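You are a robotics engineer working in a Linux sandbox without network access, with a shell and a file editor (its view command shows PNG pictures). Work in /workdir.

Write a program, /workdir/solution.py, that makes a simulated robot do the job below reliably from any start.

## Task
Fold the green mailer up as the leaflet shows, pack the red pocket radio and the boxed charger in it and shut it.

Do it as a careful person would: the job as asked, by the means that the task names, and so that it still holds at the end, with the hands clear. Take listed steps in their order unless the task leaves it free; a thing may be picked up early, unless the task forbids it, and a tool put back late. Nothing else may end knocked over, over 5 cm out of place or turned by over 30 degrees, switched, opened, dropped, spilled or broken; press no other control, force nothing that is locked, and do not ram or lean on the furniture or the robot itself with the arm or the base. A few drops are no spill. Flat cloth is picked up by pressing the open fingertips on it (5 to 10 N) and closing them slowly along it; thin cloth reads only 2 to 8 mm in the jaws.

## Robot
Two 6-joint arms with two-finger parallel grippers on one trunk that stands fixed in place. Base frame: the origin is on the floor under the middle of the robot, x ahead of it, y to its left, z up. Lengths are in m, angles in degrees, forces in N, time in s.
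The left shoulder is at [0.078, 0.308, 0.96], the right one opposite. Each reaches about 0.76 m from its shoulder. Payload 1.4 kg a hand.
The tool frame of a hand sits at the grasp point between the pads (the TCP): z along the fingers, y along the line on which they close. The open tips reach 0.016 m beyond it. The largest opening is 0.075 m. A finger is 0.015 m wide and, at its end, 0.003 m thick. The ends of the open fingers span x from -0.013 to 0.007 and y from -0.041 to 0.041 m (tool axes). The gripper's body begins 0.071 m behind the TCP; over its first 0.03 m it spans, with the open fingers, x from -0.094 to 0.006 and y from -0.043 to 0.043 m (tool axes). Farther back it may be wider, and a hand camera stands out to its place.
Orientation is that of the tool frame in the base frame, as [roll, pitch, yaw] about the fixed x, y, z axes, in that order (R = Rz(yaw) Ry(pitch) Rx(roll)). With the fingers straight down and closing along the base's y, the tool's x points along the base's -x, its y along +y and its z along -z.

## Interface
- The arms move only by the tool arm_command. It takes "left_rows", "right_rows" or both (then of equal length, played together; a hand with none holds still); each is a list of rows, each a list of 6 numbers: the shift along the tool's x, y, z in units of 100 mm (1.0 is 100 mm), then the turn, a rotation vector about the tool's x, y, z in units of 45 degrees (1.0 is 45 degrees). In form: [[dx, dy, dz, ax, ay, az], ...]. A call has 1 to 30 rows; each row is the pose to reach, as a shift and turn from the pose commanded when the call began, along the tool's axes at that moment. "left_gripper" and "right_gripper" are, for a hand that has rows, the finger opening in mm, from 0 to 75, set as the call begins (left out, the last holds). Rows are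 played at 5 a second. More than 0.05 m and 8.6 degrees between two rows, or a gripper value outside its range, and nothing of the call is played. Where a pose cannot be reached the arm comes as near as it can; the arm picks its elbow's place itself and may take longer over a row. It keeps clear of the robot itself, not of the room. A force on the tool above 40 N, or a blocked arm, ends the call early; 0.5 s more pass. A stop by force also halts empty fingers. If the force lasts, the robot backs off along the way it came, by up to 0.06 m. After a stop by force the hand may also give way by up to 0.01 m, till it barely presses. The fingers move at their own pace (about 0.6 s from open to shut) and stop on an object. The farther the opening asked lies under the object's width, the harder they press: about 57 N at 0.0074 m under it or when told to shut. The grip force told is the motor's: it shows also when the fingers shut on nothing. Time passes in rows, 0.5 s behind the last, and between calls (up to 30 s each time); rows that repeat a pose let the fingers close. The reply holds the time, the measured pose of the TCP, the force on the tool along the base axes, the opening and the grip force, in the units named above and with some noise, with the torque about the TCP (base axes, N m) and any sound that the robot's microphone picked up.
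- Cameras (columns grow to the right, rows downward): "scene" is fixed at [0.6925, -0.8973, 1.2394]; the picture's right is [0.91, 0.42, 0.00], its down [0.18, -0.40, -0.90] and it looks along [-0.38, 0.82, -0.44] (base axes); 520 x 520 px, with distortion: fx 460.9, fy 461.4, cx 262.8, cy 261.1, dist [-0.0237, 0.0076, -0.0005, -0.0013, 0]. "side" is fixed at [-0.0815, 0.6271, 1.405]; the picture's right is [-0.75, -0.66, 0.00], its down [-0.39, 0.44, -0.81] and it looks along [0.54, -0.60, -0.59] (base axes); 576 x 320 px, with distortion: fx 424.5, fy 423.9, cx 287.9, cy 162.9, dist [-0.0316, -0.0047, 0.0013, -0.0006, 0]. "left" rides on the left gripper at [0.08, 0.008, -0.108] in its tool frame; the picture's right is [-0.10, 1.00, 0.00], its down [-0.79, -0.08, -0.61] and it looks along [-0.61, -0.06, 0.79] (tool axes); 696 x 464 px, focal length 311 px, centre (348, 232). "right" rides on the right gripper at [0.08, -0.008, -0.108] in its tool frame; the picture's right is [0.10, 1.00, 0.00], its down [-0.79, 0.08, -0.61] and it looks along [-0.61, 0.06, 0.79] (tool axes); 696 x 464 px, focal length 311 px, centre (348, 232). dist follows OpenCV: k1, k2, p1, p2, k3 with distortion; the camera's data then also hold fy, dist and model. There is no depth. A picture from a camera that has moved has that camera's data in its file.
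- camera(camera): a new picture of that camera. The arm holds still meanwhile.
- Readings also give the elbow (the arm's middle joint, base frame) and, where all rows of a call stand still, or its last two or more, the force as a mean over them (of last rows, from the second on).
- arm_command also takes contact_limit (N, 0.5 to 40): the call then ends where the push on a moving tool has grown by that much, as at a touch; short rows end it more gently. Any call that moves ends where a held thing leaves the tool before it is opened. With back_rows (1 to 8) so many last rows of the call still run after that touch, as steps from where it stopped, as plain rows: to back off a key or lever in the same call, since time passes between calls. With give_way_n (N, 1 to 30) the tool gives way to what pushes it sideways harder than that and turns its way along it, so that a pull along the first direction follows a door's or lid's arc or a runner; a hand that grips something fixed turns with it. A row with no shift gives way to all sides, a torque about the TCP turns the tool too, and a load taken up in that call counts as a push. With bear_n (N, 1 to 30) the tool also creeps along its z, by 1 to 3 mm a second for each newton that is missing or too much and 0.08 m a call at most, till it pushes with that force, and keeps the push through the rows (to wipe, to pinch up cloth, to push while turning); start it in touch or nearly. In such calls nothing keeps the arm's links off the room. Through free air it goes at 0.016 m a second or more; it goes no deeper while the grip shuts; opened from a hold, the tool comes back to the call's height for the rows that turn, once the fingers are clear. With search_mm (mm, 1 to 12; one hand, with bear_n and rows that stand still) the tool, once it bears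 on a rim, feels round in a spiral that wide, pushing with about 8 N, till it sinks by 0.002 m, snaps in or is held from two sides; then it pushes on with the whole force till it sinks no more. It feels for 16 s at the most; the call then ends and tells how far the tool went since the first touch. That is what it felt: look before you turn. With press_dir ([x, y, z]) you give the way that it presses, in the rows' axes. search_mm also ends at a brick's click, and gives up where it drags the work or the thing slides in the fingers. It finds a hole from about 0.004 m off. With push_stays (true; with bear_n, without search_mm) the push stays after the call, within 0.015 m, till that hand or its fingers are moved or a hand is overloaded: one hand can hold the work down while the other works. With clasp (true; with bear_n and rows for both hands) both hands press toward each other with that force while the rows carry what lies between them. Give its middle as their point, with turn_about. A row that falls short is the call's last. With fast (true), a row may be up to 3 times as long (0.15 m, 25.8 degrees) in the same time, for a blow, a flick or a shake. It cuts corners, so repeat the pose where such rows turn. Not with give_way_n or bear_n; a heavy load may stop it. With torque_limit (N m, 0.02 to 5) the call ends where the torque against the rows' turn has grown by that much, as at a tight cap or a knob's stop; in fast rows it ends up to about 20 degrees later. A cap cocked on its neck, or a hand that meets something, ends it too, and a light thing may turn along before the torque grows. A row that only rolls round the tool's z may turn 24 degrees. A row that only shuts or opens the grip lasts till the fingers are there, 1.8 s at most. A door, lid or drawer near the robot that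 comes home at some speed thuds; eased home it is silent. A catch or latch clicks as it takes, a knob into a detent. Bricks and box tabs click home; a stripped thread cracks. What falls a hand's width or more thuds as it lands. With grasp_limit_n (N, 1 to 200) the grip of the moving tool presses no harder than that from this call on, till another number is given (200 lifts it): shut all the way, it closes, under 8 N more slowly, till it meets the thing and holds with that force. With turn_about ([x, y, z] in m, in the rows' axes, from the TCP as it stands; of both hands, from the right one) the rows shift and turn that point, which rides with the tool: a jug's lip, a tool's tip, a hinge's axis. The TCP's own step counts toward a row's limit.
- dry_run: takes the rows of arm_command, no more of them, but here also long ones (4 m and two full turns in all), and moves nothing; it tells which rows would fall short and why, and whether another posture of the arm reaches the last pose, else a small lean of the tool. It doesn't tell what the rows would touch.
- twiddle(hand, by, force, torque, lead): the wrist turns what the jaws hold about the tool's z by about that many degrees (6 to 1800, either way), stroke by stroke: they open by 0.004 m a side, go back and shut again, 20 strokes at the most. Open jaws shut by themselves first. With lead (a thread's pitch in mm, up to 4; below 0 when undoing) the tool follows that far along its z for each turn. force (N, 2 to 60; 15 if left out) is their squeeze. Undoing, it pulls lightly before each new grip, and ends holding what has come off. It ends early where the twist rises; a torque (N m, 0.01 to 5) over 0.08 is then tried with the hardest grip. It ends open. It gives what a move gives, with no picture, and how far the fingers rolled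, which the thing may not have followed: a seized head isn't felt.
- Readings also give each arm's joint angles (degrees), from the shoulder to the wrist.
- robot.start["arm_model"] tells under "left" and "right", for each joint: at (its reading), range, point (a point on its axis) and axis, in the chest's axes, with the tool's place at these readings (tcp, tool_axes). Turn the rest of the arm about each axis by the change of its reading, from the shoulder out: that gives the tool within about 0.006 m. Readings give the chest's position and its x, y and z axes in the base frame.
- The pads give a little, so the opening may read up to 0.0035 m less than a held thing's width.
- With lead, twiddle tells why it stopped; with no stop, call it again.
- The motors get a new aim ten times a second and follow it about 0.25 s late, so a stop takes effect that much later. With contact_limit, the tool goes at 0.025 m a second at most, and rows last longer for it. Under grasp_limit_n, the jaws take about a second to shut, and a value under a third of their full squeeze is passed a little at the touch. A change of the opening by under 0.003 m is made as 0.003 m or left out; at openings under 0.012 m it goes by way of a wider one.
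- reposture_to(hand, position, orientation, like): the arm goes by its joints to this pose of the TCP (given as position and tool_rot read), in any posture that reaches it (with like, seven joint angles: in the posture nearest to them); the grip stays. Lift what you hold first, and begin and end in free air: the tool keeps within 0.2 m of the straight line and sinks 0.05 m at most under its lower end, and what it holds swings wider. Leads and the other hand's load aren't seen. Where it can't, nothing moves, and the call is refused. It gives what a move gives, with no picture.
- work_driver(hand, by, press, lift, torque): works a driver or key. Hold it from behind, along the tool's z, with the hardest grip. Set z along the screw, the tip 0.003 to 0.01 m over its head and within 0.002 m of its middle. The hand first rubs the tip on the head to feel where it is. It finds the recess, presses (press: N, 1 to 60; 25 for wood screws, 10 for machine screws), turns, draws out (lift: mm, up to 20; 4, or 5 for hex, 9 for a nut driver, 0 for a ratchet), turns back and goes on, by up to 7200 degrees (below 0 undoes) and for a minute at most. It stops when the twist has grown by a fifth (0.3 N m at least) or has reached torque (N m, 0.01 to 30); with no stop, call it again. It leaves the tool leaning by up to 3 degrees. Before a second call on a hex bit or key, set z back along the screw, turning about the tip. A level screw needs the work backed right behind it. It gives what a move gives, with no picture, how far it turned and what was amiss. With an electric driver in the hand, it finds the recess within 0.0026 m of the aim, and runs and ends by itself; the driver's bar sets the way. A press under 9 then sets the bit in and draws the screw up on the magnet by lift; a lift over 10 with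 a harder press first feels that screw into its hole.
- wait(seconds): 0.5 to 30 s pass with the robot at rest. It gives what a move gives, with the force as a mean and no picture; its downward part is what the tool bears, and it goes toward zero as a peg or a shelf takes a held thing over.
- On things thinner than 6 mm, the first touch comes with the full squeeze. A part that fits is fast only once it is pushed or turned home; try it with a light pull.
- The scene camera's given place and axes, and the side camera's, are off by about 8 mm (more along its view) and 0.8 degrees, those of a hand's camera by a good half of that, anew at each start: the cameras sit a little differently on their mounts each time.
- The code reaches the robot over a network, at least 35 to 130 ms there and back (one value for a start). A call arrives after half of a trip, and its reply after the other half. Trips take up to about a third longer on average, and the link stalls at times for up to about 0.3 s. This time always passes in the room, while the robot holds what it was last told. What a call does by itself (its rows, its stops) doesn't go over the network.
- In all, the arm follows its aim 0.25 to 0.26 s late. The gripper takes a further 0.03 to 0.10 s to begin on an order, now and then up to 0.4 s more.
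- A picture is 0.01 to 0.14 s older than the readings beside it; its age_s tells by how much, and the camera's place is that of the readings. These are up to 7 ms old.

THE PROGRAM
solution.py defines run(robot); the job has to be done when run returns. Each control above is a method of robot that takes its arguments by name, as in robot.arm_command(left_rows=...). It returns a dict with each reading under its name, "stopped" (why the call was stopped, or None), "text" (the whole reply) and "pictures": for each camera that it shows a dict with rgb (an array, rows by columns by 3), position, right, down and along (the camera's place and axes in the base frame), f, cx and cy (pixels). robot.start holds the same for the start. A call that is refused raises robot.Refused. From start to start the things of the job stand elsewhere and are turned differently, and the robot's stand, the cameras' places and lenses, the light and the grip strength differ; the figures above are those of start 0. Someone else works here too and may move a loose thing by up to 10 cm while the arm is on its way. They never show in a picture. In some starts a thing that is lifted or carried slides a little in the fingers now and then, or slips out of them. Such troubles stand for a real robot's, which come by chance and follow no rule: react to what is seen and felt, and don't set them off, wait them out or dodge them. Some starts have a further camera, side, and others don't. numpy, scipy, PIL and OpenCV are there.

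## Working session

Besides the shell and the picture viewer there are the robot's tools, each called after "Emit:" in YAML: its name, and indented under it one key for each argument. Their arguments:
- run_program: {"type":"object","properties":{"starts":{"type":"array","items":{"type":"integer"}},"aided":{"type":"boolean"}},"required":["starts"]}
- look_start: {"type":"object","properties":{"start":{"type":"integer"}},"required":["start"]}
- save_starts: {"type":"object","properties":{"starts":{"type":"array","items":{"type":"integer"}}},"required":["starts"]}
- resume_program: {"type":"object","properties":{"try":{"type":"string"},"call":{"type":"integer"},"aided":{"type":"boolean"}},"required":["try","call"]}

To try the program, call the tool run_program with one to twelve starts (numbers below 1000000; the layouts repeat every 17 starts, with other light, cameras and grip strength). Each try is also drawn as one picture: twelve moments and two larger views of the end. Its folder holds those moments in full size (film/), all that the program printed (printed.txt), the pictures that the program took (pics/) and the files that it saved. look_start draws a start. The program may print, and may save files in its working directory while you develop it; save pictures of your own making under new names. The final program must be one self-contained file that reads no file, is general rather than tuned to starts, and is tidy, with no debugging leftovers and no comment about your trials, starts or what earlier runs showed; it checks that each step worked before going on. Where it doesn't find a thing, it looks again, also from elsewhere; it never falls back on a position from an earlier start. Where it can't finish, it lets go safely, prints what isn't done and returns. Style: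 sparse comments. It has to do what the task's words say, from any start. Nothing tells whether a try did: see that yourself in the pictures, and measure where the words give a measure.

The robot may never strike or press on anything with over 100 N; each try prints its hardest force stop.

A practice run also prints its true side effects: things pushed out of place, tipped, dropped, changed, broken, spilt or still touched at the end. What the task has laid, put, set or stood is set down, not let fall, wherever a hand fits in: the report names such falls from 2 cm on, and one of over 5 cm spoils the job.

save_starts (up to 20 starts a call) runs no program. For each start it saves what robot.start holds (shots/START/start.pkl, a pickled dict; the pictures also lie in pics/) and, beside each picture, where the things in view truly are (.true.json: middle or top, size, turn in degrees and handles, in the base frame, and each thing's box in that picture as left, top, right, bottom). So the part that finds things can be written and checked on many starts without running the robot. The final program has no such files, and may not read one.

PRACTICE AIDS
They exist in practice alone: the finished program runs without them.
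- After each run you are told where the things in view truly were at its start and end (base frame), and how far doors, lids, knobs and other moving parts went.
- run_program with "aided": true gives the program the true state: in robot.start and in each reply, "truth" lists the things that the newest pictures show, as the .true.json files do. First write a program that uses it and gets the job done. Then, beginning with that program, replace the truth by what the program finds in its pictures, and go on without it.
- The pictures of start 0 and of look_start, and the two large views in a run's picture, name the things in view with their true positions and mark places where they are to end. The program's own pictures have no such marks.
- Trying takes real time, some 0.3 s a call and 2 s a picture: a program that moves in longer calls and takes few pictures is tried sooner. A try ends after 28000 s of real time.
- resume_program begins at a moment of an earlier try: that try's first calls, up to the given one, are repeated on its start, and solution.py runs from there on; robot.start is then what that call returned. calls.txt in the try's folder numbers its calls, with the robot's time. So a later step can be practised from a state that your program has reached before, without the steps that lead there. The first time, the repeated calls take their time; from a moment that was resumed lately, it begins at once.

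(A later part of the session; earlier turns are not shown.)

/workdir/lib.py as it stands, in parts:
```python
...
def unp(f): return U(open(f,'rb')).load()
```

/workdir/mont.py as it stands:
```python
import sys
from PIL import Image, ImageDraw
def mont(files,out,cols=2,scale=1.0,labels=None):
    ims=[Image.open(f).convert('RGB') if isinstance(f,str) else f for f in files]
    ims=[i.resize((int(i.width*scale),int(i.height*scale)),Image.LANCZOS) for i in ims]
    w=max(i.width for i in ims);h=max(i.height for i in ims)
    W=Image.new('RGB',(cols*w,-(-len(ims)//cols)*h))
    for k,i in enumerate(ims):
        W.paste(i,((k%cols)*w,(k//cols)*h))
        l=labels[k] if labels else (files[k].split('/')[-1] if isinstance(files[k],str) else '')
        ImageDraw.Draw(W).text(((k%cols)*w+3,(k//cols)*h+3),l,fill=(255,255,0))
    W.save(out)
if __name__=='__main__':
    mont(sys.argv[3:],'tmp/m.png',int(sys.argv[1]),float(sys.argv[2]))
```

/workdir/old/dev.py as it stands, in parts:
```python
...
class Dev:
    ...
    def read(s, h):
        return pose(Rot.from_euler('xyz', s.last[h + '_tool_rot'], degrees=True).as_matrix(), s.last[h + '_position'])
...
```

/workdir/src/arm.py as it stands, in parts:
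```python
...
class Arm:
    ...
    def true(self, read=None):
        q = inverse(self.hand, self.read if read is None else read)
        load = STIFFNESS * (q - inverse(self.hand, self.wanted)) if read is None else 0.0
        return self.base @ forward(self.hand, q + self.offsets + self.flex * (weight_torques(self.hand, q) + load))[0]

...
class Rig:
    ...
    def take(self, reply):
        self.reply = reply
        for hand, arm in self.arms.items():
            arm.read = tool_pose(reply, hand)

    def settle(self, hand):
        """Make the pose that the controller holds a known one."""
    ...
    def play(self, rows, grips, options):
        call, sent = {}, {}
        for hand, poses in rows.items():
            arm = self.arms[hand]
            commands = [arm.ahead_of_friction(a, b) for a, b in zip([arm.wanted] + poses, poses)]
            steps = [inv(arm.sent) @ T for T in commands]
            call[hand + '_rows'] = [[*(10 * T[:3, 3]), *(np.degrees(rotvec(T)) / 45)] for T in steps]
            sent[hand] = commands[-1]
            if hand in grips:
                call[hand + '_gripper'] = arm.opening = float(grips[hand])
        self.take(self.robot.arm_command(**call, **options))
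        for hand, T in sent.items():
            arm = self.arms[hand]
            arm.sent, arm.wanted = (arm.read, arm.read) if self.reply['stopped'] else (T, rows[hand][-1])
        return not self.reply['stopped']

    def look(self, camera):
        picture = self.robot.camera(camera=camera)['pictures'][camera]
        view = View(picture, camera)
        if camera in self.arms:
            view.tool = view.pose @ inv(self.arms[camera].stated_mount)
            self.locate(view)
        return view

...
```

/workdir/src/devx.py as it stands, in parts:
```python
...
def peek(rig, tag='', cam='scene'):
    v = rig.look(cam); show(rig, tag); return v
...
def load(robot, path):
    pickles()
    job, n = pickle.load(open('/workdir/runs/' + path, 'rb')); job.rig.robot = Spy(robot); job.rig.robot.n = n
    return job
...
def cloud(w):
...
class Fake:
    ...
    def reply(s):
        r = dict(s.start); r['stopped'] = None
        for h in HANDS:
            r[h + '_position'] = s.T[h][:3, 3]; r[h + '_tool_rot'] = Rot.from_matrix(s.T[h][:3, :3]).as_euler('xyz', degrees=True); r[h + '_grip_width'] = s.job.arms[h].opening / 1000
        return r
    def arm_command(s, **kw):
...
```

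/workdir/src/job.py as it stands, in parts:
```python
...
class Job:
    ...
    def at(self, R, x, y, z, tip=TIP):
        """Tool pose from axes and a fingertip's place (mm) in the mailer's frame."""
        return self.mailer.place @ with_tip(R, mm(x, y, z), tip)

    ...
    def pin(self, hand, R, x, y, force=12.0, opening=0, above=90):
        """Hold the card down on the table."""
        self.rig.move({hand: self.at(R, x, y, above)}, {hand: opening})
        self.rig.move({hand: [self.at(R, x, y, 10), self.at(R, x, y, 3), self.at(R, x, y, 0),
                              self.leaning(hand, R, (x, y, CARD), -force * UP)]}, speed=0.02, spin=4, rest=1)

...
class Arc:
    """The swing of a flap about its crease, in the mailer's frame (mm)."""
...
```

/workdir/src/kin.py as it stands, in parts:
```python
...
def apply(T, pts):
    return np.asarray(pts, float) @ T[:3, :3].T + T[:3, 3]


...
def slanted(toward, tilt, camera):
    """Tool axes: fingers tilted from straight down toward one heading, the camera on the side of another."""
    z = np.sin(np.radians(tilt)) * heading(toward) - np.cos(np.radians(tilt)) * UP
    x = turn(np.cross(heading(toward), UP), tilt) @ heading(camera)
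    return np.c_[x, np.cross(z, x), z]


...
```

```bash
cd /workdir; cat src/job.py src/devx.py; for f in src/x1.py src/x2.py src/x3.py src/x4.py dry.py lib.py build.sh; do echo "#### $f"; cat $f; done
```

```text
def bearing_from(hand, point):
    return np.degrees(np.arctan2(point[1] - 0.3 * SIDE[hand], point[0] - 0.06))


def with_tip(R, point, tip=TIP):
    return pose(R, point - R @ tip)


def raised(T, height):
    return pose(p=height * UP) @ T


def pad(opening, side):
    """End of one finger's pad, in tool axes."""
    return mm(1, side * opening / 2, 16)


class Job:
    def __init__(self, robot):
        self.rig = Rig(robot)
        self.arms = self.rig.arms
        self.mailer = None

    def at(self, R, x, y, z, tip=TIP):
        """Tool pose from axes and a fingertip's place (mm) in the mailer's frame."""
        return self.mailer.place @ with_tip(R, mm(x, y, z), tip)

    def leaning(self, hand, R, point, force, tip=TIP):
        return self.arms[hand].pushing(self.at(R, *point, tip), self.mailer.place[:3, :3] @ force, tip)

    def tip_at(self, hand, tip=TIP):
        return 1000 * apply(inv(self.mailer.place) @ self.arms[hand].true(), tip)

    def pin(self, hand, R, x, y, force=12.0, opening=0, above=90):
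        """Hold the card down on the table."""
        self.rig.move({hand: self.at(R, x, y, above)}, {hand: opening})
        self.rig.move({hand: [self.at(R, x, y, 10), self.at(R, x, y, 3), self.at(R, x, y, 0),
                              self.leaning(hand, R, (x, y, CARD), -force * UP)]}, speed=0.02, spin=4, rest=1)

    def unpin(self, hand, height=0.08):
        T = self.arms[hand].true()
        self.rig.move({hand: [T, raised(T, 0.008), raised(T, height)]}, speed=0.02, spin=4)

    def slide(self, goal, spots, force=6.0):
        """Drag the blank to a goal under two fingertips."""
        middle = pose(p=np.mean(list(spots.values()), 0))
        way = [blend(self.mailer.place @ middle, goal @ middle, s) @ inv(middle) for s in np.linspace(0, 1, 9)]
        down, along, ends = {}, {}, {}
        for hand, spot in spots.items():
            arm, track = self.arms[hand], np.array([apply(P, spot + mm(0, 0, 2)) for P in way])
            toward = bearing_from(hand, track[4])
            poses = [with_tip(slanted(toward, 24, toward + 180), p) for p in track]
            drags = [d / (np.linalg.norm(d) + 0.0005) for d in np.gradient(track, axis=0)]
            down[hand] = [raised(poses[0], h) for h in (0.08, 0.01, 0.002, -0.001)] + [arm.pushing(poses[0], -force * UP)]
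            along[hand] = [arm.pushing(T, force * (0.55 * drag - UP)) for T, drag in zip(poses, drags)]
            ends[hand] = track[-1] + 0.005 * drags[-1]
        self.rig.move({hand: path[0] for hand, path in down.items()}, dict.fromkeys(spots, 0))
        self.rig.move({hand: path[1:] for hand, path in down.items()}, speed=0.02, spin=4, rest=1)
        self.rig.move(along, speed=0.02, spin=4, rest=1)
        short = {hand: np.clip((end - apply(self.arms[hand].true(), TIP)) * (1, 1, 0), -0.025, 0.025) for hand, end in ends.items()}
        self.rig.move({hand: pose(p=short[hand]) @ along[hand][-1] for hand in spots}, speed=0.01, rest=1)
        ends = {hand: self.arms[hand].true() for hand in spots}
        self.rig.move({hand: [T, raised(T, 0.008), raised(T, 0.09)] for hand, T in ends.items()}, speed=0.02, spin=4)
        self.mailer = self.mailer.changed(place=goal)

    def raise_edge(self, hand, arc, camera, reach, angle, force, rise):
        """Press a pad against a flat flap's edge and swing the flap up by that grip."""
        R = slanted(arc.inward, 5, camera)
        tip = pad(60, np.sign(R[:, 1] @ arc.out(0)))
        press = lambda point, push: self.leaning(hand, R, point, push, tip)
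        inward, start = -arc.out(0), arc.point(0, reach + 8) * (1, 1, 0)
        self.rig.move({hand: self.at(R, *(start + 30 * UP), tip)}, {hand: 60})
        self.rig.move({hand: [self.at(R, *(start + 5 * UP), tip), press(start, -1.5 * UP)]}, speed=0.015, rest=1)
        floor = self.tip_at(hand, tip)[2]
        for push in (2.0, 3.2, 4.4, (4.4 + force) / 2, force):
            here = self.tip_at(hand, tip)
            here[2] = floor
            self.rig.move({hand: press(here + inward, push * inward - 2 * UP)}, speed=0.005, rest=1)
        tips(self, 'catch', hand, tip)
        here = self.tip_at(hand, tip)
        reach = (arc.origin - here) @ inward
        self.rig.move({hand: [press(here + reach * (inward + arc.out(a)), min(1, a / 15) * rise * arc.up(a) - force * arc.out(a))
                              for a in np.linspace(0, angle, 9)]}, speed=0.004, rest=1)
        tips(self, 'arc', hand, tip)
        peek(self.rig, 'lifted', hand)
        T = self.arms[hand].true()
        self.rig.move({hand: [T, pose(p=self.mailer.place[:3, :3] @ arc.out(0) * 0.025) @ T]})

    def behind(self, hand, arc, camera, angle, reach, tilt, force=0.0):
        """The aim that puts the shut fingertips on the outer face of a flap."""
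        point = arc.point(angle, reach) - (CARD / 2 + 3) * arc.up(angle) * min(1, angle / 30)
        return self.leaning(hand, slanted(arc.inward, tilt, camera), point, force * arc.up(angle))

    def spot(self, panel, folds, x, y):
        """A point of a folded panel (mm) and the normal of its inner face, in the mailer's frame."""
        T = self.mailer.changed(folds, np.eye(4)).frames()[panel]
        return 1000 * apply(T, mm(x, y, 0)), T[:3, 2]

    def against(self, hand, R, panel, folds, x, y, force=0.0, clear=5.0, tip=TIP):
        """The aim that pushes on a panel's outer face."""
        point, normal = self.spot(panel, folds, x, y)
        return self.leaning(hand, R, point - clear * normal, force * normal, tip)

    def observe(self, creases=(), hands=HANDS):
        if 'DRY' in globals(): return
        self.mailer, n = refine(self.mailer, [self.rig.look(hand) for hand in hands], creases, (40, 24, 12, 6, 3, 3))
        seen(self, creases, n)

    def survey_pose(self, hand, target=(0, 0, 20), distance=0.3):
        target = apply(self.mailer.place, mm(*target))
        toward = bearing_from(hand, target)
        return viewing(target, slanted(toward, 12, toward + 180), distance)


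def sided(hand, toward, tilt, camera):
    """Tool axes given for the right hand, mirrored for the left."""
    return slanted(toward, tilt, camera) if hand == 'right' else slanted(180 - toward, tilt, 180 - camera)


def other(hand):
    return 'left' if hand == 'right' else 'right'


class Arc:
    """The swing of a flap about its crease, in the mailer's frame (mm)."""

    def __init__(self, x, y, outward):
        self.origin, self.outward, self.inward = vec(x, y, CARD / 2), outward, outward + 180

    def out(self, angle):
        return np.cos(np.radians(angle)) * heading(self.outward) + np.sin(np.radians(angle)) * UP

    def up(self, angle):
        return self.out(angle + 90)

    def point(self, angle, reach):
        return self.origin + reach * self.out(angle)


# ---------------- development only
import os, pickle, time, sys, types
def pickles():
    if __name__ != '__main__':
        m = types.ModuleType(__name__); m.__dict__.update(globals()); sys.modules[__name__] = m
np.set_printoptions(suppress=True, precision=1, linewidth=200)
class Spy:
    def __init__(s, robot):
        pickles(); s.r = robot; s.start = robot.start; s.Refused = robot.Refused; s.n = 0; s.truth = {}; s.log = []; s.note(robot.start); s.fresh = []
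    def note(s, r):
        s.fresh = r.get('truth') or []
        for t in s.fresh: s.truth[t['name'].replace('green mailer ', '')] = t
    def __getattr__(s, name):
        if name.startswith('__'): raise AttributeError(name)
        f = getattr(s.r, name)
        def call(**kw):
            r = f(**kw); s.n += 1
            if name == 'camera': s.note(r)
            if r.get('stopped'): print(f'  #{s.n} STOP', r['stopped'][:100])
            for l in r['text'].split('\n'):
                if any(w in l for w in ('sound', 'hear', 'short', 'near', 'click')): print(f'  #{s.n}', l[:150])
            return r
        return call
def show(rig, tag=''):
    o = []
    for t in rig.robot.fresh:
        n = t['name']
        if n == 'green mailer': o.append(f"M{t['centre']} y{t['yaw']} t{t['tilt']}")
        elif 'moves' in t and abs(t['now']) > 0.6: o.append(''.join(w[0] for w in n.split()[2:]) + (n.split()[2][1] if len(n.split()) == 3 else '') + f"={t['now']:.0f}")
    print(f'  #{rig.robot.n}', tag, ' '.join(o))
def peek(rig, tag='', cam='scene'):
    v = rig.look(cam); show(rig, tag); return v
def save(job, name):
    spy = job.rig.robot; job.rig.robot = None; rep = job.rig.reply; job.rig.reply = {k: v for k, v in rep.items() if k != 'pictures'}
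    pickle.dump((job, spy.n), open(f'ck_{name}.pkl', 'wb')); job.rig.robot = spy
    print(f'CK {name} call {spy.n}')
def load(robot, path):
    pickles()
    job, n = pickle.load(open('/workdir/runs/' + path, 'rb')); job.rig.robot = Spy(robot); job.rig.robot.n = n
    return job
BALLS = np.array([(0, 0, 8, 8), (-8, 0, -20, 19), (-18, 0, -45, 27), (-55, 0, -58, 27), (-20, 0, -86, 43), (-68, 0, -86, 43), (-44, 0, -130, 36), (-44, 0, -170, 38), (-44, 0, -210, 38), (45, 0, -110, 22), (88, 0, -117, 29)]) / 1000
def cloud(w):
    P = []
    for z in np.arange(-71, -4, 6.):
        x0 = np.interp(z, [-71, -60, -20, 0, 16], [-90, -80, -29, -13, -5]); t = np.interp(z, [-60, -20, 0, 16], [26, 10, 5.5, 3])
        for s in (1, -1):
            P += [(x, s * (w / 2 + y), z) for x in np.linspace(x0, 7, 5) for y in (0, t)]
    P += [(x, y, z) for x in np.linspace(-94, 6, 7) for y in np.linspace(-43, 43, 6) for z in (-71, -86, -101)]
    P += [(-44 + 32 * np.cos(a), 32 * np.sin(a), z) for a in np.arange(0, 6.2, .7) for z in np.arange(-110, -230, -15)]
    P += [(x, y, z) for x in (20, 40) for y in (-15, 15) for z in (-100, -125)]
    P += [(x, y, z) for x in (62, 85, 106) for y in (-24, 0, 24) for z in (-96, -118, -140)]
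    return np.array(P) / 1000
def card_gap(m, pts):
    out = {}
    for n, T in m.frames().items():
        q = apply(inv(T), pts); near = np.abs(q[:, 2]) < 0.03; c = (CORNERS[n][:, :2] * 1000).astype(np.float32)
        d = [np.hypot(max(0, -cv2.pointPolygonTest(c, (float(p[0] * 1000), float(p[1] * 1000)), True)), p[2] * 1000) for p in q[near]]
        if d: out[n] = min(d) - 1.35
    return out
class Fake:
    """offline stand-in that goes where it is told, and reports tight spots"""
    Refused = RuntimeError
    def __init__(s, job):
        s.job = job; s.start = job.rig.reply; s.T = {h: job.arms[h].sent for h in HANDS}; s.n = 0; s.fresh = []; s.truth = {}
    def reply(s):
        r = dict(s.start); r['stopped'] = None
        for h in HANDS:
            r[h + '_position'] = s.T[h][:3, 3]; r[h + '_tool_rot'] = Rot.from_matrix(s.T[h][:3, :3]).as_euler('xyz', degrees=True); r[h + '_grip_width'] = s.job.arms[h].opening / 1000
        return r
    def arm_command(s, **kw):
        s.n += 1; B = dict(s.T); worst = {}
        def low(k, v, lim):
            if v < lim: worst[k] = min(worst.get(k, 1e9), round(float(v)))
        for i in range(len(kw.get('left_rows') or kw['right_rows'])):
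            true = {}
            for h in HANDS:
                a = s.job.arms[h]
                if h + '_rows' in kw:
                    r = np.array(kw[h + '_rows'][i]); T = B[h] @ pose(Rot.from_rotvec(np.radians(45 * r[3:])).as_matrix(), r[:3] / 10)
                    d, g = gap(s.T[h], T); k = 3 if kw.get('fast') else 1
                    if d > 0.05 * k or g > 8.6 * k: print('ROW TOO LONG', s.n, h, d, g)
                    s.T[h] = T; low(h[0] + 'joint', margin(h, T), 4)
                T = a.true(s.T[h]); tip = apply(T, TIP)[2] - TABLE
                if tip < 0: T = raised(T, -tip)
                true[h] = T; P = apply(T, cloud(a.opening))
                if h + '_rows' in kw:
                    if tip > -0.004: low(h[0] + 'table', (P[P[:, 2] > -1][120:, 2].min() - TABLE) * 1000, 8)
                    m = (P[:, 2] > .83) & (P[:, 2] < .94)
                    if m.any(): low(h[0] + 'beam', (P[m, 0].min() - .13) * 1000, 20)
                    if getattr(s, 'card', 0) and tip > -0.004:
                        for n, v in card_gap(s.job.mailer, P).items(): low(h[0] + ':' + n, v, 4)
            from scipy.spatial import cKDTree
            cl, cr = cloud(s.job.arms['left'].opening), cloud(s.job.arms['right'].opening)
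            dd, ii = cKDTree(apply(true['left'], cl)).query(apply(true['right'], cr)); j = dd.argmin()
            if dd[j] * 1000 < min(20, worst.get('hands', 99)): worst['where'] = ((cl[ii[j]] * 1000).round().tolist(), (cr[j] * 1000).round().tolist())
            low('hands', dd[j] * 1000, 20)
        if worst: print(f'  #{s.n}', worst)
        return s.reply()
    def wait(s, **kw): s.n += 1; return s.reply()
def offline(job):
    job.rig.robot = Fake(job); job.rig.look = lambda c: None
    return job
def tips(job, tag='', hand=None, tip=None):
    for h in ([hand] if hand else HANDS):
        t = TIP if tip is None else tip; a = job.arms[h]; Mi = inv(job.mailer.place); r = job.rig.reply
        p = job.tip_at(h, t); w = 1000 * apply(Mi @ a.true(a.wanted), t)
        print(f'  #{job.rig.robot.n} {tag} {h[0]}', p, 'lag', w - p, 'F', Mi[:3, :3] @ np.array(r.get(h + '_mean force', r[h + '_force'])), 'w', round(r[h + '_grip_width'] * 1000))
def begin(robot, count=5):
    job = Job(Spy(robot))
    for h in HANDS: job.rig.settle(h)
    job.rig.move(PARKED)
    place, share = find_blank([View(robot.start['pictures'][c], c) for c in ('scene', 'left', 'right')])
    job.cal = Calibration(job.rig); job.mailer = Mailer(job.cal.survey(place, count))
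    print('blank', job.mailer.place[:2, 3] * 1000, round(yaw_of(job.mailer.place), 1), 'rms', np.sqrt(np.mean(job.cal.fit.fun[40:] ** 2)).round(2))
    return job
def cheat(job):
    t = job.rig.robot.truth['green mailer']; job.mailer = Mailer(on_table(*t['centre'][:2], t['yaw']))
def polar(job, hand, arc):
    p = job.tip_at(hand) - arc.origin; u = p @ arc.out(0)
    tips(job, f'r{np.hypot(u, p[2]):.0f} a{np.degrees(np.arctan2(p[2], u)):.0f}', hand)
LONG = {'front': 'front wall', 'back': 'back wall', 'tuck': 'tuck flap'}
def truth_name(c):
    return LONG.get(c) or c.replace('outer', 'outer wall').replace('inner', 'inner wall').replace('top', 'wall top').replace('wing', 'lid wing')
def seen(job, creases, n):
    tr = getattr(job.rig.robot, 'truth', {}); t = tr.get('green mailer')
    print(f'  #{job.rig.robot.n} SEEN', job.mailer.place[:2, 3] * 1000, round(yaw_of(job.mailer.place), 1), 'n', n, 'true', t and (t['centre'][:2], t['yaw']),
          *[f"{c}={job.mailer.folds[c]:.0f}({tr.get(truth_name(c), {}).get('now')})" for c in creases])
#### src/x1.py
def run(robot):
    rig = Rig(Spy(robot)); log = []
    play = rig.play
    def spy(rows, grips, options):
        before = {h: rig.arms[h].wanted for h in rows}
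        ok = play(rows, grips, options)
        for h in rows: log.append((h, [inverse(h, T) for T in [before[h]] + rows[h]], inverse(h, rig.arms[h].read)))
        return ok
    rig.play = spy
    for h in HANDS:
        rig.settle(h)
    print(rig.reply['text'][:300])
    rig.move(PARKED)
    place, share = find_blank([View(robot.start['pictures'][c], c) for c in ('scene', 'left', 'right')])
    cal = Calibration(rig); t = time.process_time()
    P = cal.survey(place, 8)
    print(P[:3, 3] * 1000, yaw_of(P), rig.robot.truth['green mailer'], len(cal.sights), len(cal.views), time.process_time() - t)
    print(cal.errors); print('rms', np.sqrt(np.mean(cal.fit.fun[40:] ** 2)))
    cal.rig = None
    pickle.dump((log, cal.sights, cal.corners, cal.views, cal.errors, P), open('cal.pkl', 'wb'))
#### src/x2.py
def run(robot):
    job = load(robot, '019_start13/ck_A.pkl'); rig = job.rig
    front, back = Arc(20, -51.4, -90), Arc(0, 51.4, 90)
    F = lambda *a: job.behind('left', front, 0, *a)
    B = lambda *a: job.behind('right', back, 0, *a)
    def go(hand, arc, p, speed=0.008, cam=None):
        rig.move({hand: [job.behind(hand, arc, 0, *a) for a in p]}, speed=speed, rest=1); polar(job, hand, arc); peek(rig, str(p[-1]), cam or hand)
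    rig.move({'left': job.at(slanted(90, 5, 0), 20, -100, 80)}, {'left': 60})
    job.pin('right', slanted(-90, 45, 0), 20, 75, 20)
    job.raise_edge('left', Arc(20, 51.4, -90), 0, 160.8, 42, 10, 2.5)
    peek(rig, 'off', 'left')
    rig.move({'left': [job.at(slanted(90, 30, 0), 20, -135, 70), F(6, 85, 58)]}, {'left': 0})
    rig.move({'left': [F(4, 70, 58), F(4, 46, 58)]}, speed=0.015)
    job.unpin('right', 0.06)
    job.pin('right', slanted(-90, 30, 0), 20, 5, 20, above=70); peek(rig, 'pinned', 'left')
    go('left', front, [(15, 48, 58, 5), (30, 48, 58, 6), (45, 48, 58, 5)])
    rig.move({'left': [F(20, 48, 58), F(15, 80, 58), job.at(slanted(90, 56, 0), 0, -110, 60)]}); peek(rig, 'off', 'left')
    job.unpin('right', 0.10)
    job.pin('left', slanted(90, 55, 0), 0, -25, 18, above=30); peek(rig, 'pinned', 'right')
    save(job, 'V')
    rig.move({'right': [job.at(slanted(-90, 30, 0), 0, 250, 130), B(8, 245, 58)]})
    rig.move({'right': [B(4, 225, 58), B(4, 185, 58)]}); peek(rig, 'under', 'right')
    go('right', back, [(15, 180, 65, 1), (30, 150, 72, 1.5), (45, 100, 70, 2.5)], 0.012)
    go('right', back, [(60, 60, 62, 4), (75, 46, 55, 5), (90, 46, 45, 5)], cam='scene')
    go('right', back, [(110, 46, 30, 5), (135, 46, 20, 5)], cam='scene')
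    T = job.arms['left'].true()
    rig.move({'left': [T, raised(T, 0.005), job.at(slanted(90, 55, 0), 0, -110, 32), job.at(slanted(90, 50, 0), 0, -200, 50)]}); peek(rig, 'unpinned')
    for p in ((148, 45, 10, 10), (155, 45, 5, 15), (158, 45, 5, 20)):
        go('right', back, [p], cam='scene')
    rig.move({'right': [B(145, 46, 10, 5), B(120, 46, 25, 2), B(90, 46, 45, 0), B(60, 60, 50, 0), B(50, 150, 35)]}, speed=0.02, rest=1)
    peek(rig, 'released', 'left'); save(job, 'back')
#### src/x3.py
def ear(job, hand, wall):
    rig = job.rig; s = -SIDE[hand]; name = f'{hand} {wall} ear'
    if wall == 'back':
        plan = [(-12, 180, 55, 270, 0), (10, 180, 55, 270, 2), (35, 175, 55, 265, 2), (60, 160, 52, 250, 1.5), (90, 140, 48, 230, 1.5), (120, 128, 45, 218, 1.5), (145, 125, 45, 215, 1.5), (165, 125, 45, 215, 1.5)]
    else:
        plan = [(-12, 160, 32, 340, 0), (10, 160, 32, 340, 2), (35, 165, 32, 345, 2), (60, 170, 32, 350, 1.5), (90, 180, 32, 0, 1.5), (120, 195, 32, 0, 1.5), (145, 205, 32, 0, 1.5), (165, 205, 32, 0, 1.5)]
    y = 73 if wall == 'back' else -73
    P = lambda a, toward, tilt, cam, f, r=37: job.against(hand, sided(hand, toward, tilt, cam), name, {name: a}, s * (90 + r), y, f)
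    first = P(-30, *plan[0][1:])
    side = pose(p=job.mailer.place[:3, :3] @ mm(s * 50, 0, 50))
    rig.move({hand: [raised(side @ first, 0.04), side @ first, first]}, {hand: 0})
    for part in (plan[:3], plan[3:5], plan[5:]):
        rig.move({hand: [P(*a) for a in part]}, speed=0.008, rest=1); peek(rig, f'{name} {part[-1][0]}', other(hand))
        job.mailer = job.mailer.changed({name: part[-1][0] - 20})
    back = [P(a, t, ti, c, 0) for a, t, ti, c, f in plan[:2:-1]]
    job.mailer = job.mailer.changed({name: 85})
    rig.move({hand: back + [side @ back[-1]]}, speed=0.02); peek(rig, 'off', other(hand))
def run(robot):
    job = load(robot, '026_start13/ck_back.pkl'); rig = job.rig
    job.mailer = job.mailer.changed({'back': 80, 'front': 18, 'left back ear': -8, 'right back ear': -8})
    front = Arc(20, -51.4, -90)
    F = lambda *a: job.behind('left', front, 0, *a)
    def go(hand, arc, p, speed=0.008, cam=None):
        rig.move({hand: [job.behind(hand, arc, 0, *a) for a in p]}, speed=speed, rest=1); polar(job, hand, arc); peek(rig, str(p[-1]), cam or hand)
    over = slanted(180, 22, 0)
    rig.move({'right': [job.at(over, 0, 150, 235), job.at(over, 20, -15, 235)], 'left': [job.at(slanted(90, 30, 0), 0, -160, 120), job.at(slanted(110, 25, 0), 0, -160, 130)]})
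    job.observe(('back', 'front'))
    job.pin('right', slanted(90, 2, 0), 20, 17, 18, above=150)
    rig.move({'left': [job.at(slanted(90, 45, 0), 20, -135, 50), F(6, 80, 58)]}, {'left': 0})
    rig.move({'left': [F(6, 46, 58)]}, speed=0.015)
    go('left', front, [(25, 46, 58, 2), (50, 46, 58, 4), (90, 46, 57, 4)])
    go('left', front, [(115, 46, 55, 4), (135, 46, 55, 4)])
    go('left', front, [(146, 46, 55, 10), (150, 46, 55, 16)])
    rig.move({'left': [F(135, 46, 52, 3), F(100, 46, 55, 1), F(60, 55, 50), F(55, 120, 40)]}, speed=0.02)
    job.unpin('right', 0.10); job.mailer = job.mailer.changed({'front': 80, 'left front ear': -8, 'right front ear': -8})
    rig.move({'right': job.at(slanted(180, 15, 0), 40, -40, 110), 'left': job.at(slanted(110, 25, 0), 0, -190, 130)})
    job.observe(('back', 'front'))
    save(job, 'walls')
    point, normal = job.spot('front', {}, 50, -51.4 - 28)
    R = turn((1, 0, 0), 90 - job.mailer.folds['front']) @ slanted(180, 18, 0)
    rig.move({'right': job.at(R, *(point - 70 * R[:, 2])), 'left': PARKED['left']}, {'right': 30})
    rig.move({'right': job.at(R, *point)}, speed=0.02)
    rig.move({}, {'right': 0}, grasp_limit_n=20, rest=4); tips(job, 'grasp', 'right')
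    grip = inv(job.mailer.place) @ job.arms['right'].true(); goal = on_table(0.37, -0.03, -90)
    rig.move({'right': [blend(job.mailer.place, goal, t) @ grip for t in np.linspace(0, 1, 7)[1:]]}, spin=5, rest=2)
    job.mailer = job.mailer.changed(place=goal)
    rig.move({}, {'right': 30}, rest=3)
    rig.move({'right': [job.at(R, *(point - 70 * R[:, 2])), job.survey_pose('right', (90, -20, 20))], 'left': [PARKED['left'], job.survey_pose('left', (-90, -20, 20))]})
    job.observe(('back', 'front')); save(job, 'B')
    job.pin('left', slanted(90, 28, 270), -55, 0, 18, above=100)
    ear(job, 'right', 'back'); ear(job, 'right', 'front')
    save(job, 'ears1')
#### src/x4.py
def run(robot):
    from scipy.spatial import cKDTree
    rig = Rig(Spy(robot))
    for h in HANDS: rig.settle(h)
    rig.move(PARKED, {'left': 0, 'right': 0}, rest=2)
    rng = np.random.default_rng(1); data = []; C = cloud(0)
    def rows(h, Ts): return [[*(10 * T[:3, 3]), *(np.degrees(rotvec(T)) / 45)] for T in [inv(rig.arms[h].sent) @ T for T in Ts]]
    def rand(h, p):
        b = bearing_from(h, p)
        return with_tip(slanted(b + rng.uniform(-110, 110), rng.uniform(0, 60), b + 180 + rng.uniform(-100, 100)), p)
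    while len(data) < 260:
        p = vec(0.38, 0, 0.80) + rng.uniform(-0.04, 0.04, 3); body = len(data) >= 200
        if body:
            h = HANDS[len(data) % 2]; p[1] = rng.uniform(-0.3, 0.3) * 1 + 0.1 * SIDE[h]; p[2] = rng.uniform(0.75, 0.93)
            L = rand(h, p); u = vec(1, 0, 0); P = apply(L, C); m = (P[:, 2] > .83) & (P[:, 2] < .94)
            if not m.any(): continue
            d0 = 0.13 - P[m, 0].min(); R = PARKED[other(h)]
        else:
            h = 'left'; R = rand('right', p); L = rand('left', p + rng.uniform(-0.04, 0.04, 3)); u = heading(rng.uniform(30, 150))
            tree = cKDTree(apply(R, C)); d0 = 0.35
            while d0 > -0.05 and tree.query(apply(L, C) + d0 * u)[0].min() > 0.008: d0 -= 0.004
        Ls = [pose(p=(d0 + 0.075 - 0.003 * k) * u) @ L for k in range(28)]
        if min(margin(other(h), R), margin(h, Ls[0]), margin(h, Ls[-1])) < 4: continue
        far = pose(p=(0.04, 0.08 * SIDE[h], 0)) @ Ls[0]
        if margin(h, far) < 2: continue
        r = robot.dry_run(**{h + '_rows': rows(h, [far, far] + Ls), other(h) + '_rows': rows(other(h), [PARKED[other(h)]] + [R] * 29)})
        data.append((h, R, Ls, r['text']))
        if len(data) in (1, 2, 3, 201, 202): print(r['text'][:450], list(r))
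    pickle.dump(data, open('probe.pkl', 'wb'))
#### dry.py
# offline dry run of solution.py from its checkpoint
import sys
exec(open('solution.py').read())
class U(pickle.Unpickler):
    def find_class(s,m,n): return globals()[n] if m=='<run_path>' else super().find_class(m,n)
def load(robot,path):
    job,n=U(open('/workdir/runs/'+path,'rb')).load(); offline(job); job.rig.robot.n=n; job.rig.robot.card=len(sys.argv)>1; return job
def peek(rig,tag="",*a,**k): print("  #%d"%rig.robot.n,tag)
def tips(*a,**k): pass
def save(job,tag): print("  #%d save"%job.rig.robot.n,tag)
DRY=True
if not os.environ.get("FF"): Arm.pushing=lambda s,T,f,p=None: T
def polar(*a): pass
run(None)
#### lib.py
import glob,json,pickle,sys,time,os
from PIL import Image
from mont import mont
for f in ('kin','card','arm','see','calib','job','devx'): exec(open(f'/workdir/src/{f}.py').read())
np.set_printoptions(suppress=True,precision=2,linewidth=200)
def readpic(f):
    p=json.load(open(f[:-4]+'.json')); p['rgb']=np.array(Image.open(f).convert('RGB')); return p
def draw(v,mailer=None,edges=None):
    im=v.rgb.copy()
    if mailer is not None:
        for n,T in v.faces(mailer).items():
            pts=clipped(apply(T,CORNERS[n]),v.pose)
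            if len(pts)>2: cv2.polylines(im,[np.round(v.project(pts)*8).astype(np.int32)],True,(255,0,255),1,cv2.LINE_AA,3)
    if edges is not None:
        for u in edges.uv: cv2.circle(im,(int(u[0]+.5),int(u[1]+.5)),1,(255,255,0),-1)
    return Image.fromarray(im)
class U(pickle.Unpickler):
    def find_class(s,m,n): return globals()[n] if m=='<run_path>' else super().find_class(m,n)
def unp(f): return U(open(f,'rb')).load()
#### build.sh
#!/bin/bash
cd /workdir; cat "$@" > solution.py; python3 -m py_compile solution.py
```

```bash
cd /workdir; ls runs | tail -30; ls start0/pics; python3 - <<'E'
import pickle,collections
from lib import *
d=unp('runs/028_start13/probe.pkl')
c=collections.Counter(t[3][:160] for t in d[:200])
for k,v in c.most_common(12): print(v,repr(k))
E
```

```text
002_start0
003_start3
004_start2
004_start3
005_start3
006_start3
007_start3
008_start3
009_start3
010_start3
011_start3
012_start3
013_start3
013_start6
014_start13
015_start13
016_start13
017_start13
018_start13
019_start13
020_start13
021_start13
022_start13
023_start13
024_start13
025_start13
026_start13
027_start13
028_start13
000_left.json
000_left.png
000_right.json
000_right.png
000_scene.json
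000_scene.png
000_side.json
000_side.png
121 'every row is in reach'
10 'left hand would fall short: row 1, 2, 3, 4, 5, 6, 7, 8, 9, 10, 11, 12, 13, 14, 15, 16, 17, 18, 19, 20, 21, 22, 23, 24, 25, 26, 27, 28, 29, 30 (row 1: the arm wo'
9 'left hand would fall short: row 3, 4, 5, 6, 7, 8, 9, 10, 11, 12, 13, 14, 15, 16, 17, 18, 19, 20, 21, 22, 23, 24, 25, 26, 27, 28, 29, 30 (row 3: the arm would me'
3 'left hand would fall short: row 23, 24, 25, 26, 27, 28, 29, 30 (row 23: the arm would meet the other arm; short by 0.005 m and 0.0 degrees; another posture of t'
3 'left hand would fall short: row 12, 13, 14, 15, 16, 17, 18, 19, 20, 21, 22, 23, 24, 25, 26, 27, 28, 29, 30 (row 12: the arm would meet the other arm; short by 0'
3 'left hand would fall short: row 8, 9, 10, 11, 12, 13, 14, 15, 16, 17, 18, 19, 20, 21, 22, 23, 24, 25, 26, 27, 28, 29, 30 (row 8: the arm would meet the other ar'
3 'left hand would fall short: row 11, 12, 13, 14, 15, 16, 17, 18, 19, 20, 21, 22, 23, 24, 25, 26, 27, 28, 29, 30 (row 11: the arm would meet the other arm; short '
2 'left hand would fall short: row 23, 24, 25, 26, 27, 28, 29, 30 (row 23: the arm would meet the other arm; short by 0.006 m and 0.0 degrees; another posture of t'
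2 'left hand would fall short: row 25, 26, 27, 28, 29, 30 (row 25: the arm would meet the other arm; short by 0.005 m and 0.0 degrees; another posture of the arm r'
2 'left hand would fall short: row 28, 29, 30 (row 28: the arm would meet the other arm; short by 0.006 m and 0.0 degrees; another posture of the arm reaches the l'
2 'left hand would fall short: row 26, 27, 28, 29, 30 (row 26: the arm would meet the other arm; short by 0.005 m and 0.0 degrees; another posture of the arm reach'
2 'left hand would fall short: row 30 (row 30: the arm would meet the other arm; short by 0.004 m and 0.0 degrees; another posture of the arm reaches the last pose'
```

View /workdir/start0/pics/000_scene.png

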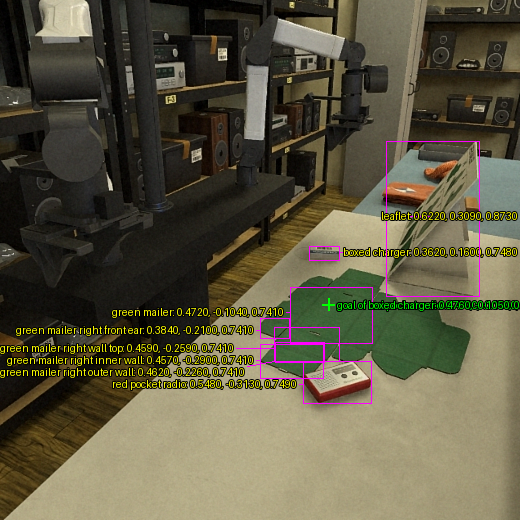

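```bash
cd /workdir; cat > t6.py <<'E'
import re
from lib import *
from scipy.spatial import cKDTree
d=unp('runs/028_start13/probe.pkl')
C=cloud(0); S=[]
for h,R,Ls,t in d[:200]:
    m=re.search(r'left hand would fall short: row ([\d, ]+)\(row \d+: ([^;]*);',t)
    first=99
    if m:
        rows=[int(x) for x in m.group(1).replace(',',' ').split()]; first=min([r for r in rows if r>=3],default=99)
        if 'other arm' not in m.group(2): print(t[:200]); continue
    S.append((R,Ls,first))
out=[]
for R,Ls,first in S:
    if 3<first<=30:
        L=Ls[first-3]; dd,ii=cKDTree(apply(L,C)).query(apply(R,C)); j=dd.argmin()
        out.append((dd[j]*1000,C[ii[j]]*1000,C[j]*1000))
for o in sorted(out,key=lambda o:o[0]): print(round(o[0]),o[1].round(),o[2].round())
print(len(S),sum(f==3 for _,_,f in S))
pickle.dump(S,open('tmp/S.pkl','wb'))
E
python3 t6.py; python3 - <<'E'
import sys; sys.path.insert(0,'/workdir')
from lib import *
d=unp('/workdir/runs/028_start13/probe.pkl')
print([t[3] for t in d[:200] if 'right hand' in t[3]][:2])
E
```

```text
left hand would fall short: row 1, 2, 3, 4, 5, 6, 7, 8, 9, 10, 11, 12, 13, 14, 15, 16, 17, 18, 19, 20, 21, 22, 23, 24, 25, 26, 27, 28, 29, 30 (row 1: the arm would meet the robot's body; short by 0.04
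left hand would fall short: row 3, 4, 5, 6, 23, 24, 25, 26, 27, 28, 29, 30 (row 3: the arm would meet the robot's body; short by 0.014 m and 0.0 degrees; another posture of the arm reaches the last po
left hand would fall short: row 1, 2, 3, 4, 5, 6, 7, 8, 9, 10, 11, 12, 13, 14, 15, 16, 17, 18, 19, 20, 21, 22, 23, 24, 25, 26, 27, 28, 29, 30 (row 1: the arm would meet the robot's body; short by 0.03
left hand would fall short: row 3, 4, 5, 6, 7, 8, 9, 10, 21, 22, 23, 24, 25, 26, 27, 28, 29, 30 (row 3: the arm would meet the robot's body; short by 0.044 m and 0.0 degrees; another posture of the ar
left hand would fall short: row 1, 2, 3, 4, 5, 6, 7, 8, 9, 10, 11, 12, 13, 14, 15, 16, 17, 18, 19, 20, 21, 22, 23, 24, 25, 26, 27, 28, 29, 30 (row 1: the arm would meet the robot's body; short by 0.09
left hand would fall short: row 1, 2, 3, 4, 5, 6, 7, 8, 9, 10, 11, 12, 13, 14, 15, 16, 17, 18, 19, 20, 21, 22, 23, 24, 25, 26, 27, 28, 29, 30 (row 1: the arm would meet the robot's body; short by 0.04
left hand would fall short: row 3, 4, 5, 6, 7, 8, 9, 10, 11, 12, 13, 14, 15, 16, 17, 18, 19, 20, 21, 22, 23, 24, 25, 26, 27, 28, 29, 30 (row 3: the arm would meet the robot's body; short by 0.068 m an
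left hand would fall short: row 1, 2, 3, 4, 5, 6, 7, 8, 9, 10, 11, 12, 13, 14, 15, 16, 17, 18, 19, 20, 21, 22, 23, 24, 25 (row 1: the arm would meet the robot's body; short by 0.018 m and 9.0 degrees;
left hand would fall short: row 3, 4, 5, 6, 7, 8, 9, 10, 11, 12, 13, 14, 15, 16, 17, 18, 19, 20, 21, 22, 23, 24, 25, 26, 27, 28, 29, 30 (row 3: the arm would meet the robot's body; short by 0.077 m an
left hand would fall short: row 3, 4, 5, 6, 7, 8, 9, 10 (row 3: the arm would meet the robot's body; short by 0.032 m and 0.0 degrees; another posture of the arm reaches the last pose)
left hand would fall short: row 3, 4, 5, 6, 7, 8, 9, 10, 11, 12, 13, 14, 15, 16, 17 (row 3: the arm would meet the robot's body; short by 0.071 m and 0.0 degrees; another posture of the arm reaches th
left hand would fall short: row 3, 4, 5, 6, 7, 8, 9, 10, 11, 12, 13 (row 3: the arm would meet the robot's body; short by 0.027 m and 0.0 degrees; another posture of the arm reaches the last pose)
left hand would fall short: row 1, 2, 3, 4, 5, 6, 7, 8, 9, 10, 11, 12, 13, 14, 15, 16, 17, 18, 19, 20, 21, 22, 23, 24, 25, 26, 27, 28, 29, 30 (row 1: the arm would meet the robot's body; short by 0.03
left hand would fall short: row 1, 2, 3, 4, 5, 6, 7, 8, 9, 10, 11, 12, 13, 14, 15, 16, 17, 18, 19, 20, 21, 22, 23, 24, 25, 26, 27, 28, 29, 30 (row 1: the arm would meet the robot's body; short by 0.16
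left hand would fall short: row 1, 2, 3, 4, 5, 6, 7, 8, 9, 10, 11, 12, 13, 14, 15, 16, 17, 18, 19, 20, 21, 22, 23, 24, 25, 26, 27, 28, 29, 30 (row 1: the arm would meet the robot's body; short by 0.07
left hand would fall short: row 3, 4, 5, 6, 7, 8, 9, 10, 11, 12, 13, 14, 15 (row 3: the arm would meet the robot's body; short by 0.069 m and 0.0 degrees; another posture of the arm reaches the last p
left hand would fall short: row 1, 2, 3, 4, 5, 6, 7, 8, 9, 10, 11, 12, 13, 14, 15, 16, 17, 18, 19, 20, 21, 22, 23, 24, 25, 26, 27, 28, 29, 30 (row 1: the arm would meet the robot's body; short by 0.12
left hand would fall short: row 3, 4, 5, 6, 7, 8, 9, 10, 11, 12, 13, 14, 15, 16, 17, 18, 19 (row 3: the arm would meet the robot's body; short by 0.076 m and 0.0 degrees; another posture of the arm re
left hand would fall short: row 1, 2, 3, 4, 5, 6, 7, 8, 9, 10, 11, 12, 13, 14, 15, 16, 17, 18, 19, 20, 21, 22, 23, 24, 25, 26, 27, 28, 29, 30 (row 1: the arm would meet the robot's body; short by 0.11
left hand would fall short: row 3, 4, 5, 6, 7, 8, 9, 10, 11, 12, 13, 14, 15, 16, 17, 18, 19, 20, 21, 22, 23, 24, 25, 26, 27, 28, 29, 30 (row 3: the arm would meet the robot's body; short by 0.011 m an
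left hand would fall short: row 1, 2, 3, 4, 5, 6, 7, 8, 9, 10, 11, 12, 13, 14, 15, 16, 17, 18, 19, 20, 21, 22, 23, 24, 25, 26, 27, 28, 29, 30 (row 1: the arm would meet the robot's body; short by 0.00
left hand would fall short: row 3, 4, 5, 6, 7, 8 (row 3: the arm would meet the robot's body; short by 0.032 m and 0.0 degrees; another posture of the arm reaches the last pose)
left hand would fall short: row 1, 3, 4, 5, 6, 7, 8, 9, 10, 11, 12, 13, 14, 15, 16, 17, 18, 19, 20, 21, 22, 23, 24, 25, 26, 27, 28, 29, 30 (row 1: the arm would meet the robot's body; short by 0.009 m
4 [ -94.  -26. -101.] [-61.  43. -71.]
4 [-94.  43. -86.] [-44.  43. -71.]
5 [ -44.  -43. -101.] [ -94.  -43. -101.]
6 [ 1.  7. -5.] [  7.  18. -41.]
7 [ 106.  -24. -118.] [ 85.  24. -96.]
8 [-94. -43. -71.] [  6.  43. -86.]
8 [ -94.    9. -101.] [-94.  43. -86.]
8 [-61. -43. -71.] [-94.  43. -71.]
9 [ -61.  -43. -101.] [ 85.  24. -96.]
9 [  6. -43. -86.] [-61. -43. -71.]
9 [106.   0. -96.] [ -74.   11. -140.]
9 [-79. -26. -59.] [ -11.   43. -101.]
10 [ -94.  -43. -101.] [-44. -43. -71.]
11 [ 85.   0. -96.] [ 106.    0. -118.]
11 [ 62.   0. -96.] [ -94.  -43. -101.]
11 [-94. -43. -71.] [-94.  26. -71.]
12 [-94. -43. -86.] [-94.  -9. -86.]
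13 [-17. -14. -29.] [ -94.   43. -101.]
15 [ -61.  -43. -101.] [-77.  43. -71.]
16 [  85.  -24. -140.] [106.  24. -96.]
17 [-11. -43. -86.] [-94.  43. -71.]
18 [ -61.  -43. -101.] [-94.  43. -71.]
19 [   6.  -43. -101.] [ -74.   11. -215.]
19 [-94.  43. -71.] [ -94.   43. -101.]
20 [-94. -43. -71.] [ -11.   43. -101.]
21 [-94.  43. -71.] [ -39.   32. -125.]
24 [ -94.  -43. -101.] [   6.   43. -101.]
24 [  62.  -24. -140.] [-94. -43. -71.]
25 [ -94.   43. -101.] [ -39.   32. -170.]
25 [ -77.  -43. -101.] [-11.  43. -71.]
27 [ -94.  -26. -101.] [ -74.  -11. -200.]
30 [ -74.  -11. -185.] [ -94.   43. -101.]
35 [ -11.  -43. -101.] [-94. -43. -71.]
35 [-94.  43. -71.] [-40.  14. -29.]
38 [106.  24. -96.] [ -60.  -28. -155.]
40 [ -60.  -28. -155.] [106.  24. -96.]
42 [ -74.  -11. -200.] [   6.   43. -101.]
44 [ -74.  -11. -185.] [ -94.   43. -101.]
45 [  6. -43. -71.] [   6.   43. -101.]
46 [-94.   9. -71.] [ -94.   43. -101.]
46 [ -77.  -43. -101.] [-94.  43. -71.]
49 [-61. -43. -71.] [ -94.  -43. -101.]
50 [ -60.  -28. -215.] [ -74.   11. -170.]
53 [ -94.   43. -101.] [-94.  43. -71.]
55 [ -38.  -31. -215.] [ -39.   32. -215.]
60 [ -44.  -43. -101.] [ -60.  -28. -185.]
177 8
["right hand would fall short: row 2, 3, 4, 5, 6, 7, 8, 9, 10, 11, 12, 13, 14, 15, 16, 17, 18, 19, 20, 21, 22, 23, 24, 25, 26, 27, 28, 29, 30 (row 2: the arm would meet the robot's body; short by 0.192 m and 19.0 degrees; another posture of the arm reaches the last pose)", "right hand would fall short: row 2 (row 2: the arm would meet the robot's body; short by 0.137 m and 16.0 degrees; another posture of the arm reaches the last pose)"]
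```

```bash
cd /workdir; cat runs/027_start13/printed.txt | cut -c1-260 | head -30; tail -5 runs/027_start13/calls.txt | cut -c1-300; python3 - <<'E'
import json
d=json.load(open('/workdir/shots/13/pics/000_scene.true.json')) if 0 else None
import glob
f=glob.glob('/workdir/shots/13/**/*scene.true.json',recursive=True)[0]
for t in json.load(open(f))[:30] if isinstance(json.load(open(f)),list) else json.load(open(f)).items(): print(str(t)[:330])
E
```

```text
  #124 SEEN [380.9   2.5] 177.3 n 257 true ([0.382, 0.001], 177.0) back=83(83.0) front=19(18.2)
  #129 r38 a74 l [ 21.1 -61.9  37.4] lag [ 0.9 13.9 15.1] F [-0.6 -5.9 -1.8] w 0
  #130 (90, 46, 57, 4) M[0.382, 0.001, 0.741] y177.0 t0 fw=77 bw=83 rbe=-8 lbe=-8
  #131 left hand out of reach, approached as far as the arm can: row 4 (row 4: the arm would meet the other arm; short by 0.003 m and 0.0 degrees)
  #131 r42 a110 l [ 19.1 -37.   40.3] lag [ 4.7 16.7 -9.9] F [-0.7 -3.5  1.7] w 0
  #132 (135, 46, 55, 4) M[0.382, 0.001, 0.741] y177.0 t0 fw=112 bw=83 rbe=-8 lbe=-8
  #133 r41 a136 l [ 20.6 -22.1  29.3] lag [ 17.9   1.9 -41.4] F [-1.6 -5.3  9.9] w 0
  #134 (150, 46, 55, 16) M[0.382, 0.001, 0.741] y177.0 t0 fw=138 bw=83 rfe=-6 rbe=-8 lfe=-6 lbe=-8
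  #135 left hand out of reach, approached as far as the arm can: row 3 (row 3: the arm would meet the other arm; short by 0.012 m and 1.0 degrees)
  #136 right hand out of reach, approached as far as the arm can: row 1 (row 1: the arm would meet the other arm; short by 0.026 m and 3.0 degrees)
  #137 right hand out of reach, approached as far as the arm can: row 1 (row 1: the arm would meet the other arm; short by 0.017 m and 5.0 degrees)
  #139 SEEN [378.9   1.4] 177.2 n 36 true ([0.382, 0.001], 177.0) back=85(82.9) front=92(89.4)
CK walls call 139
  #140 left hand out of reach, approached as far as the arm can: row 9 (row 9: the arm would meet the robot's body; short by 0.022 m and 2.0 degrees)
  #141 STOP stopped in row 3 (right hand): the force on the tool passed its limit at 49 N (the readings are from
  #142 grasp r [18.6 22.9  2.6] lag [ 7.5 15.6  3.2] F [-1.  -0.8  3.4] w 0
  #147 SEEN [ 366.1 -108. ] -81.7 n 34 true ([0.392, -0.037], -177.0) back=81(62.9) front=18(70.9)
CK B call 147
  #148 left hand out of reach, approached as far as the arm can: row 4 (row 4: the arm would meet the other arm; short by 0.016 m and 4.0 degrees)
  #149 left hand out of reach, approached as far as the arm can: row 4 (row 4: the arm would meet the other arm; short by 0.006 m and 0.0 degrees)
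  #150 right hand out of reach, approached as far as the arm can: row 10 (row 10: joint 4 at its end (1 is at the shoulder); short by 0.013 m and 3.0 degrees
  #152 right back ear 35 M[0.419, -0.051, 0.773] y-159.0 t36 rfe=-1 tf=-1 rbe=-5 li=-1 fw=71 bw=63 lbe=-5
  #154 right back ear 90 M[0.419, -0.051, 0.773] y-159.0 t36 rfe=-1 rbe=-5 tf=-1 li=-1 fw=71 bw=63 lbe=-5
  #156 right back ear 165 M[0.419, -0.051, 0.773] y-159.0 t36 rfe=-1 li=-1 tf=-1 rbe=-5 bw=63 fw=71 lbe=-5
  #158 off M[0.419, -0.051, 0.773] y-159.0 t36 rfe=-1 rbe=-5 tf=-1 fw=71 bw=63 li=-1 lfe=-1
  #161 right front ear 35 M[0.419, -0.051, 0.773] y-159.0 t36 rbe=-5 fw=71 bw=63 tf=-1 li=-1 lfe=-1
  #163 right front ear 90 M[0.419, -0.051, 0.773] y-159.0 t36 rbe=-5 fw=71 bw=63 tf=-1 li=-1 lfe=-1
  #165 right front ear 165 M[0.419, -0.051, 0.773] y-159.0 t36 rbe=-5 fw=71 bw=63 li=-1 tf=-1 lfe=-1
  #167 off M[0.419, -0.051, 0.773] y-159.0 t36 rbe=-5 fw=71 bw=63 li=-1 tf=-1 lfe=-1
CK ears1 call 167
163 284.9 s camera
164 287.1 s arm_command
165 287.1 s camera
166 289.9 s arm_command
167 290.0 s camera
('time_s', 0.0)
('things', [{'name': 'green mailer', 'centre': [0.395, -0.043, 0.741], 'size': [0.186, 0.103, 0.003], 'yaw': 150.0, 'tilt': 0, 'foot_top_z': [0.74, 0.743], 'box': [162, 241, 265, 274]}, {'name': 'red pocket radio', 'centre': [0.375, -0.462, 0.749], 'size': [0.098, 0.056, 0.018], 'yaw': -123.0, 'tilt': 0, 'foot_top_z': [0.74, 0.7
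```

```bash
cd /workdir; python3 - <<'E'
s=open('src/arm.py').read()
old=s[s.index("        self.take(self.robot.arm_command(**call, **options))"):s.index("    def look(self, camera):")]
new='''        self.take(self.robot.arm_command(**call, **options))
        stopped, text = self.reply['stopped'], self.reply['text']
        astray = [hand for hand in rows if stopped or f'{hand} hand out of reach' in text]
        for hand, T in sent.items():
            self.arms[hand].sent, self.arms[hand].wanted = T, rows[hand][-1]
        for hand in astray:
            self.settle(hand)
        return not astray

'''
s=s.replace(old,new)
open('src/arm.py','w').write(s)
s=open('src/x3.py').read()
s=s.replace("front = Arc(20, -51.4, -90)","front = Arc(35, -51.4, -90)")
s=s.replace("job.at(over, 20, -15, 235)]","job.at(over, -30, -15, 235)]")
s=s.replace("job.pin('right', slanted(90, 2, 0), 20, 17, 18, above=150)","job.pin('right', slanted(180, 8, 0), -35, 19, 16, above=150)")
s=s.replace("job.at(slanted(90, 45, 0), 20, -135, 50)","job.at(slanted(90, 45, 0), 35, -135, 50)")
s=s.replace("[(25, 46, 58, 2), (50, 46, 58, 4), (90, 46, 57, 4)]","[(25, 48, 58, 3), (50, 50, 58, 5), (90, 48, 57, 5.5)]")
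s=s.replace("[(115, 46, 55, 4), (135, 46, 55, 4)]","[(115, 46, 55, 5.5), (135, 46, 55, 5.5)]")
open('src/x3.py','w').write(s)
E
./build.sh src/{kin,card,arm,see,calib,job,devx,x3}.py; FF=1 python3 dry.py
```

```text
  #127 (90, 48, 57, 5.5)
  #128 (135, 46, 55, 5.5)
  #129 (150, 46, 55, 16)
  #132 save walls
  #138 save B
  #142 right back ear 35
  #143 right back ear 90
  #144 right back ear 165
  #145 off
  #147 right front ear 35
  #148 right front ear 90
  #149 right front ear 165
  #150 off
  #150 save ears1
```

```bash
cd /workdir; cat >> src/devx.py <<'E'
_play = Rig.play
def _strict(self, rows, grips, options):
    ok = _play(self, rows, grips, options)
    if not ok and 'contact_limit' not in options and not getattr(self, 'lenient', False):
        peek(self, 'ABORT'); raise SystemExit
    return ok
Rig.play = _strict
E
./build.sh src/{kin,card,arm,see,calib,job,devx,x3}.py
```

```text
(no output)
```

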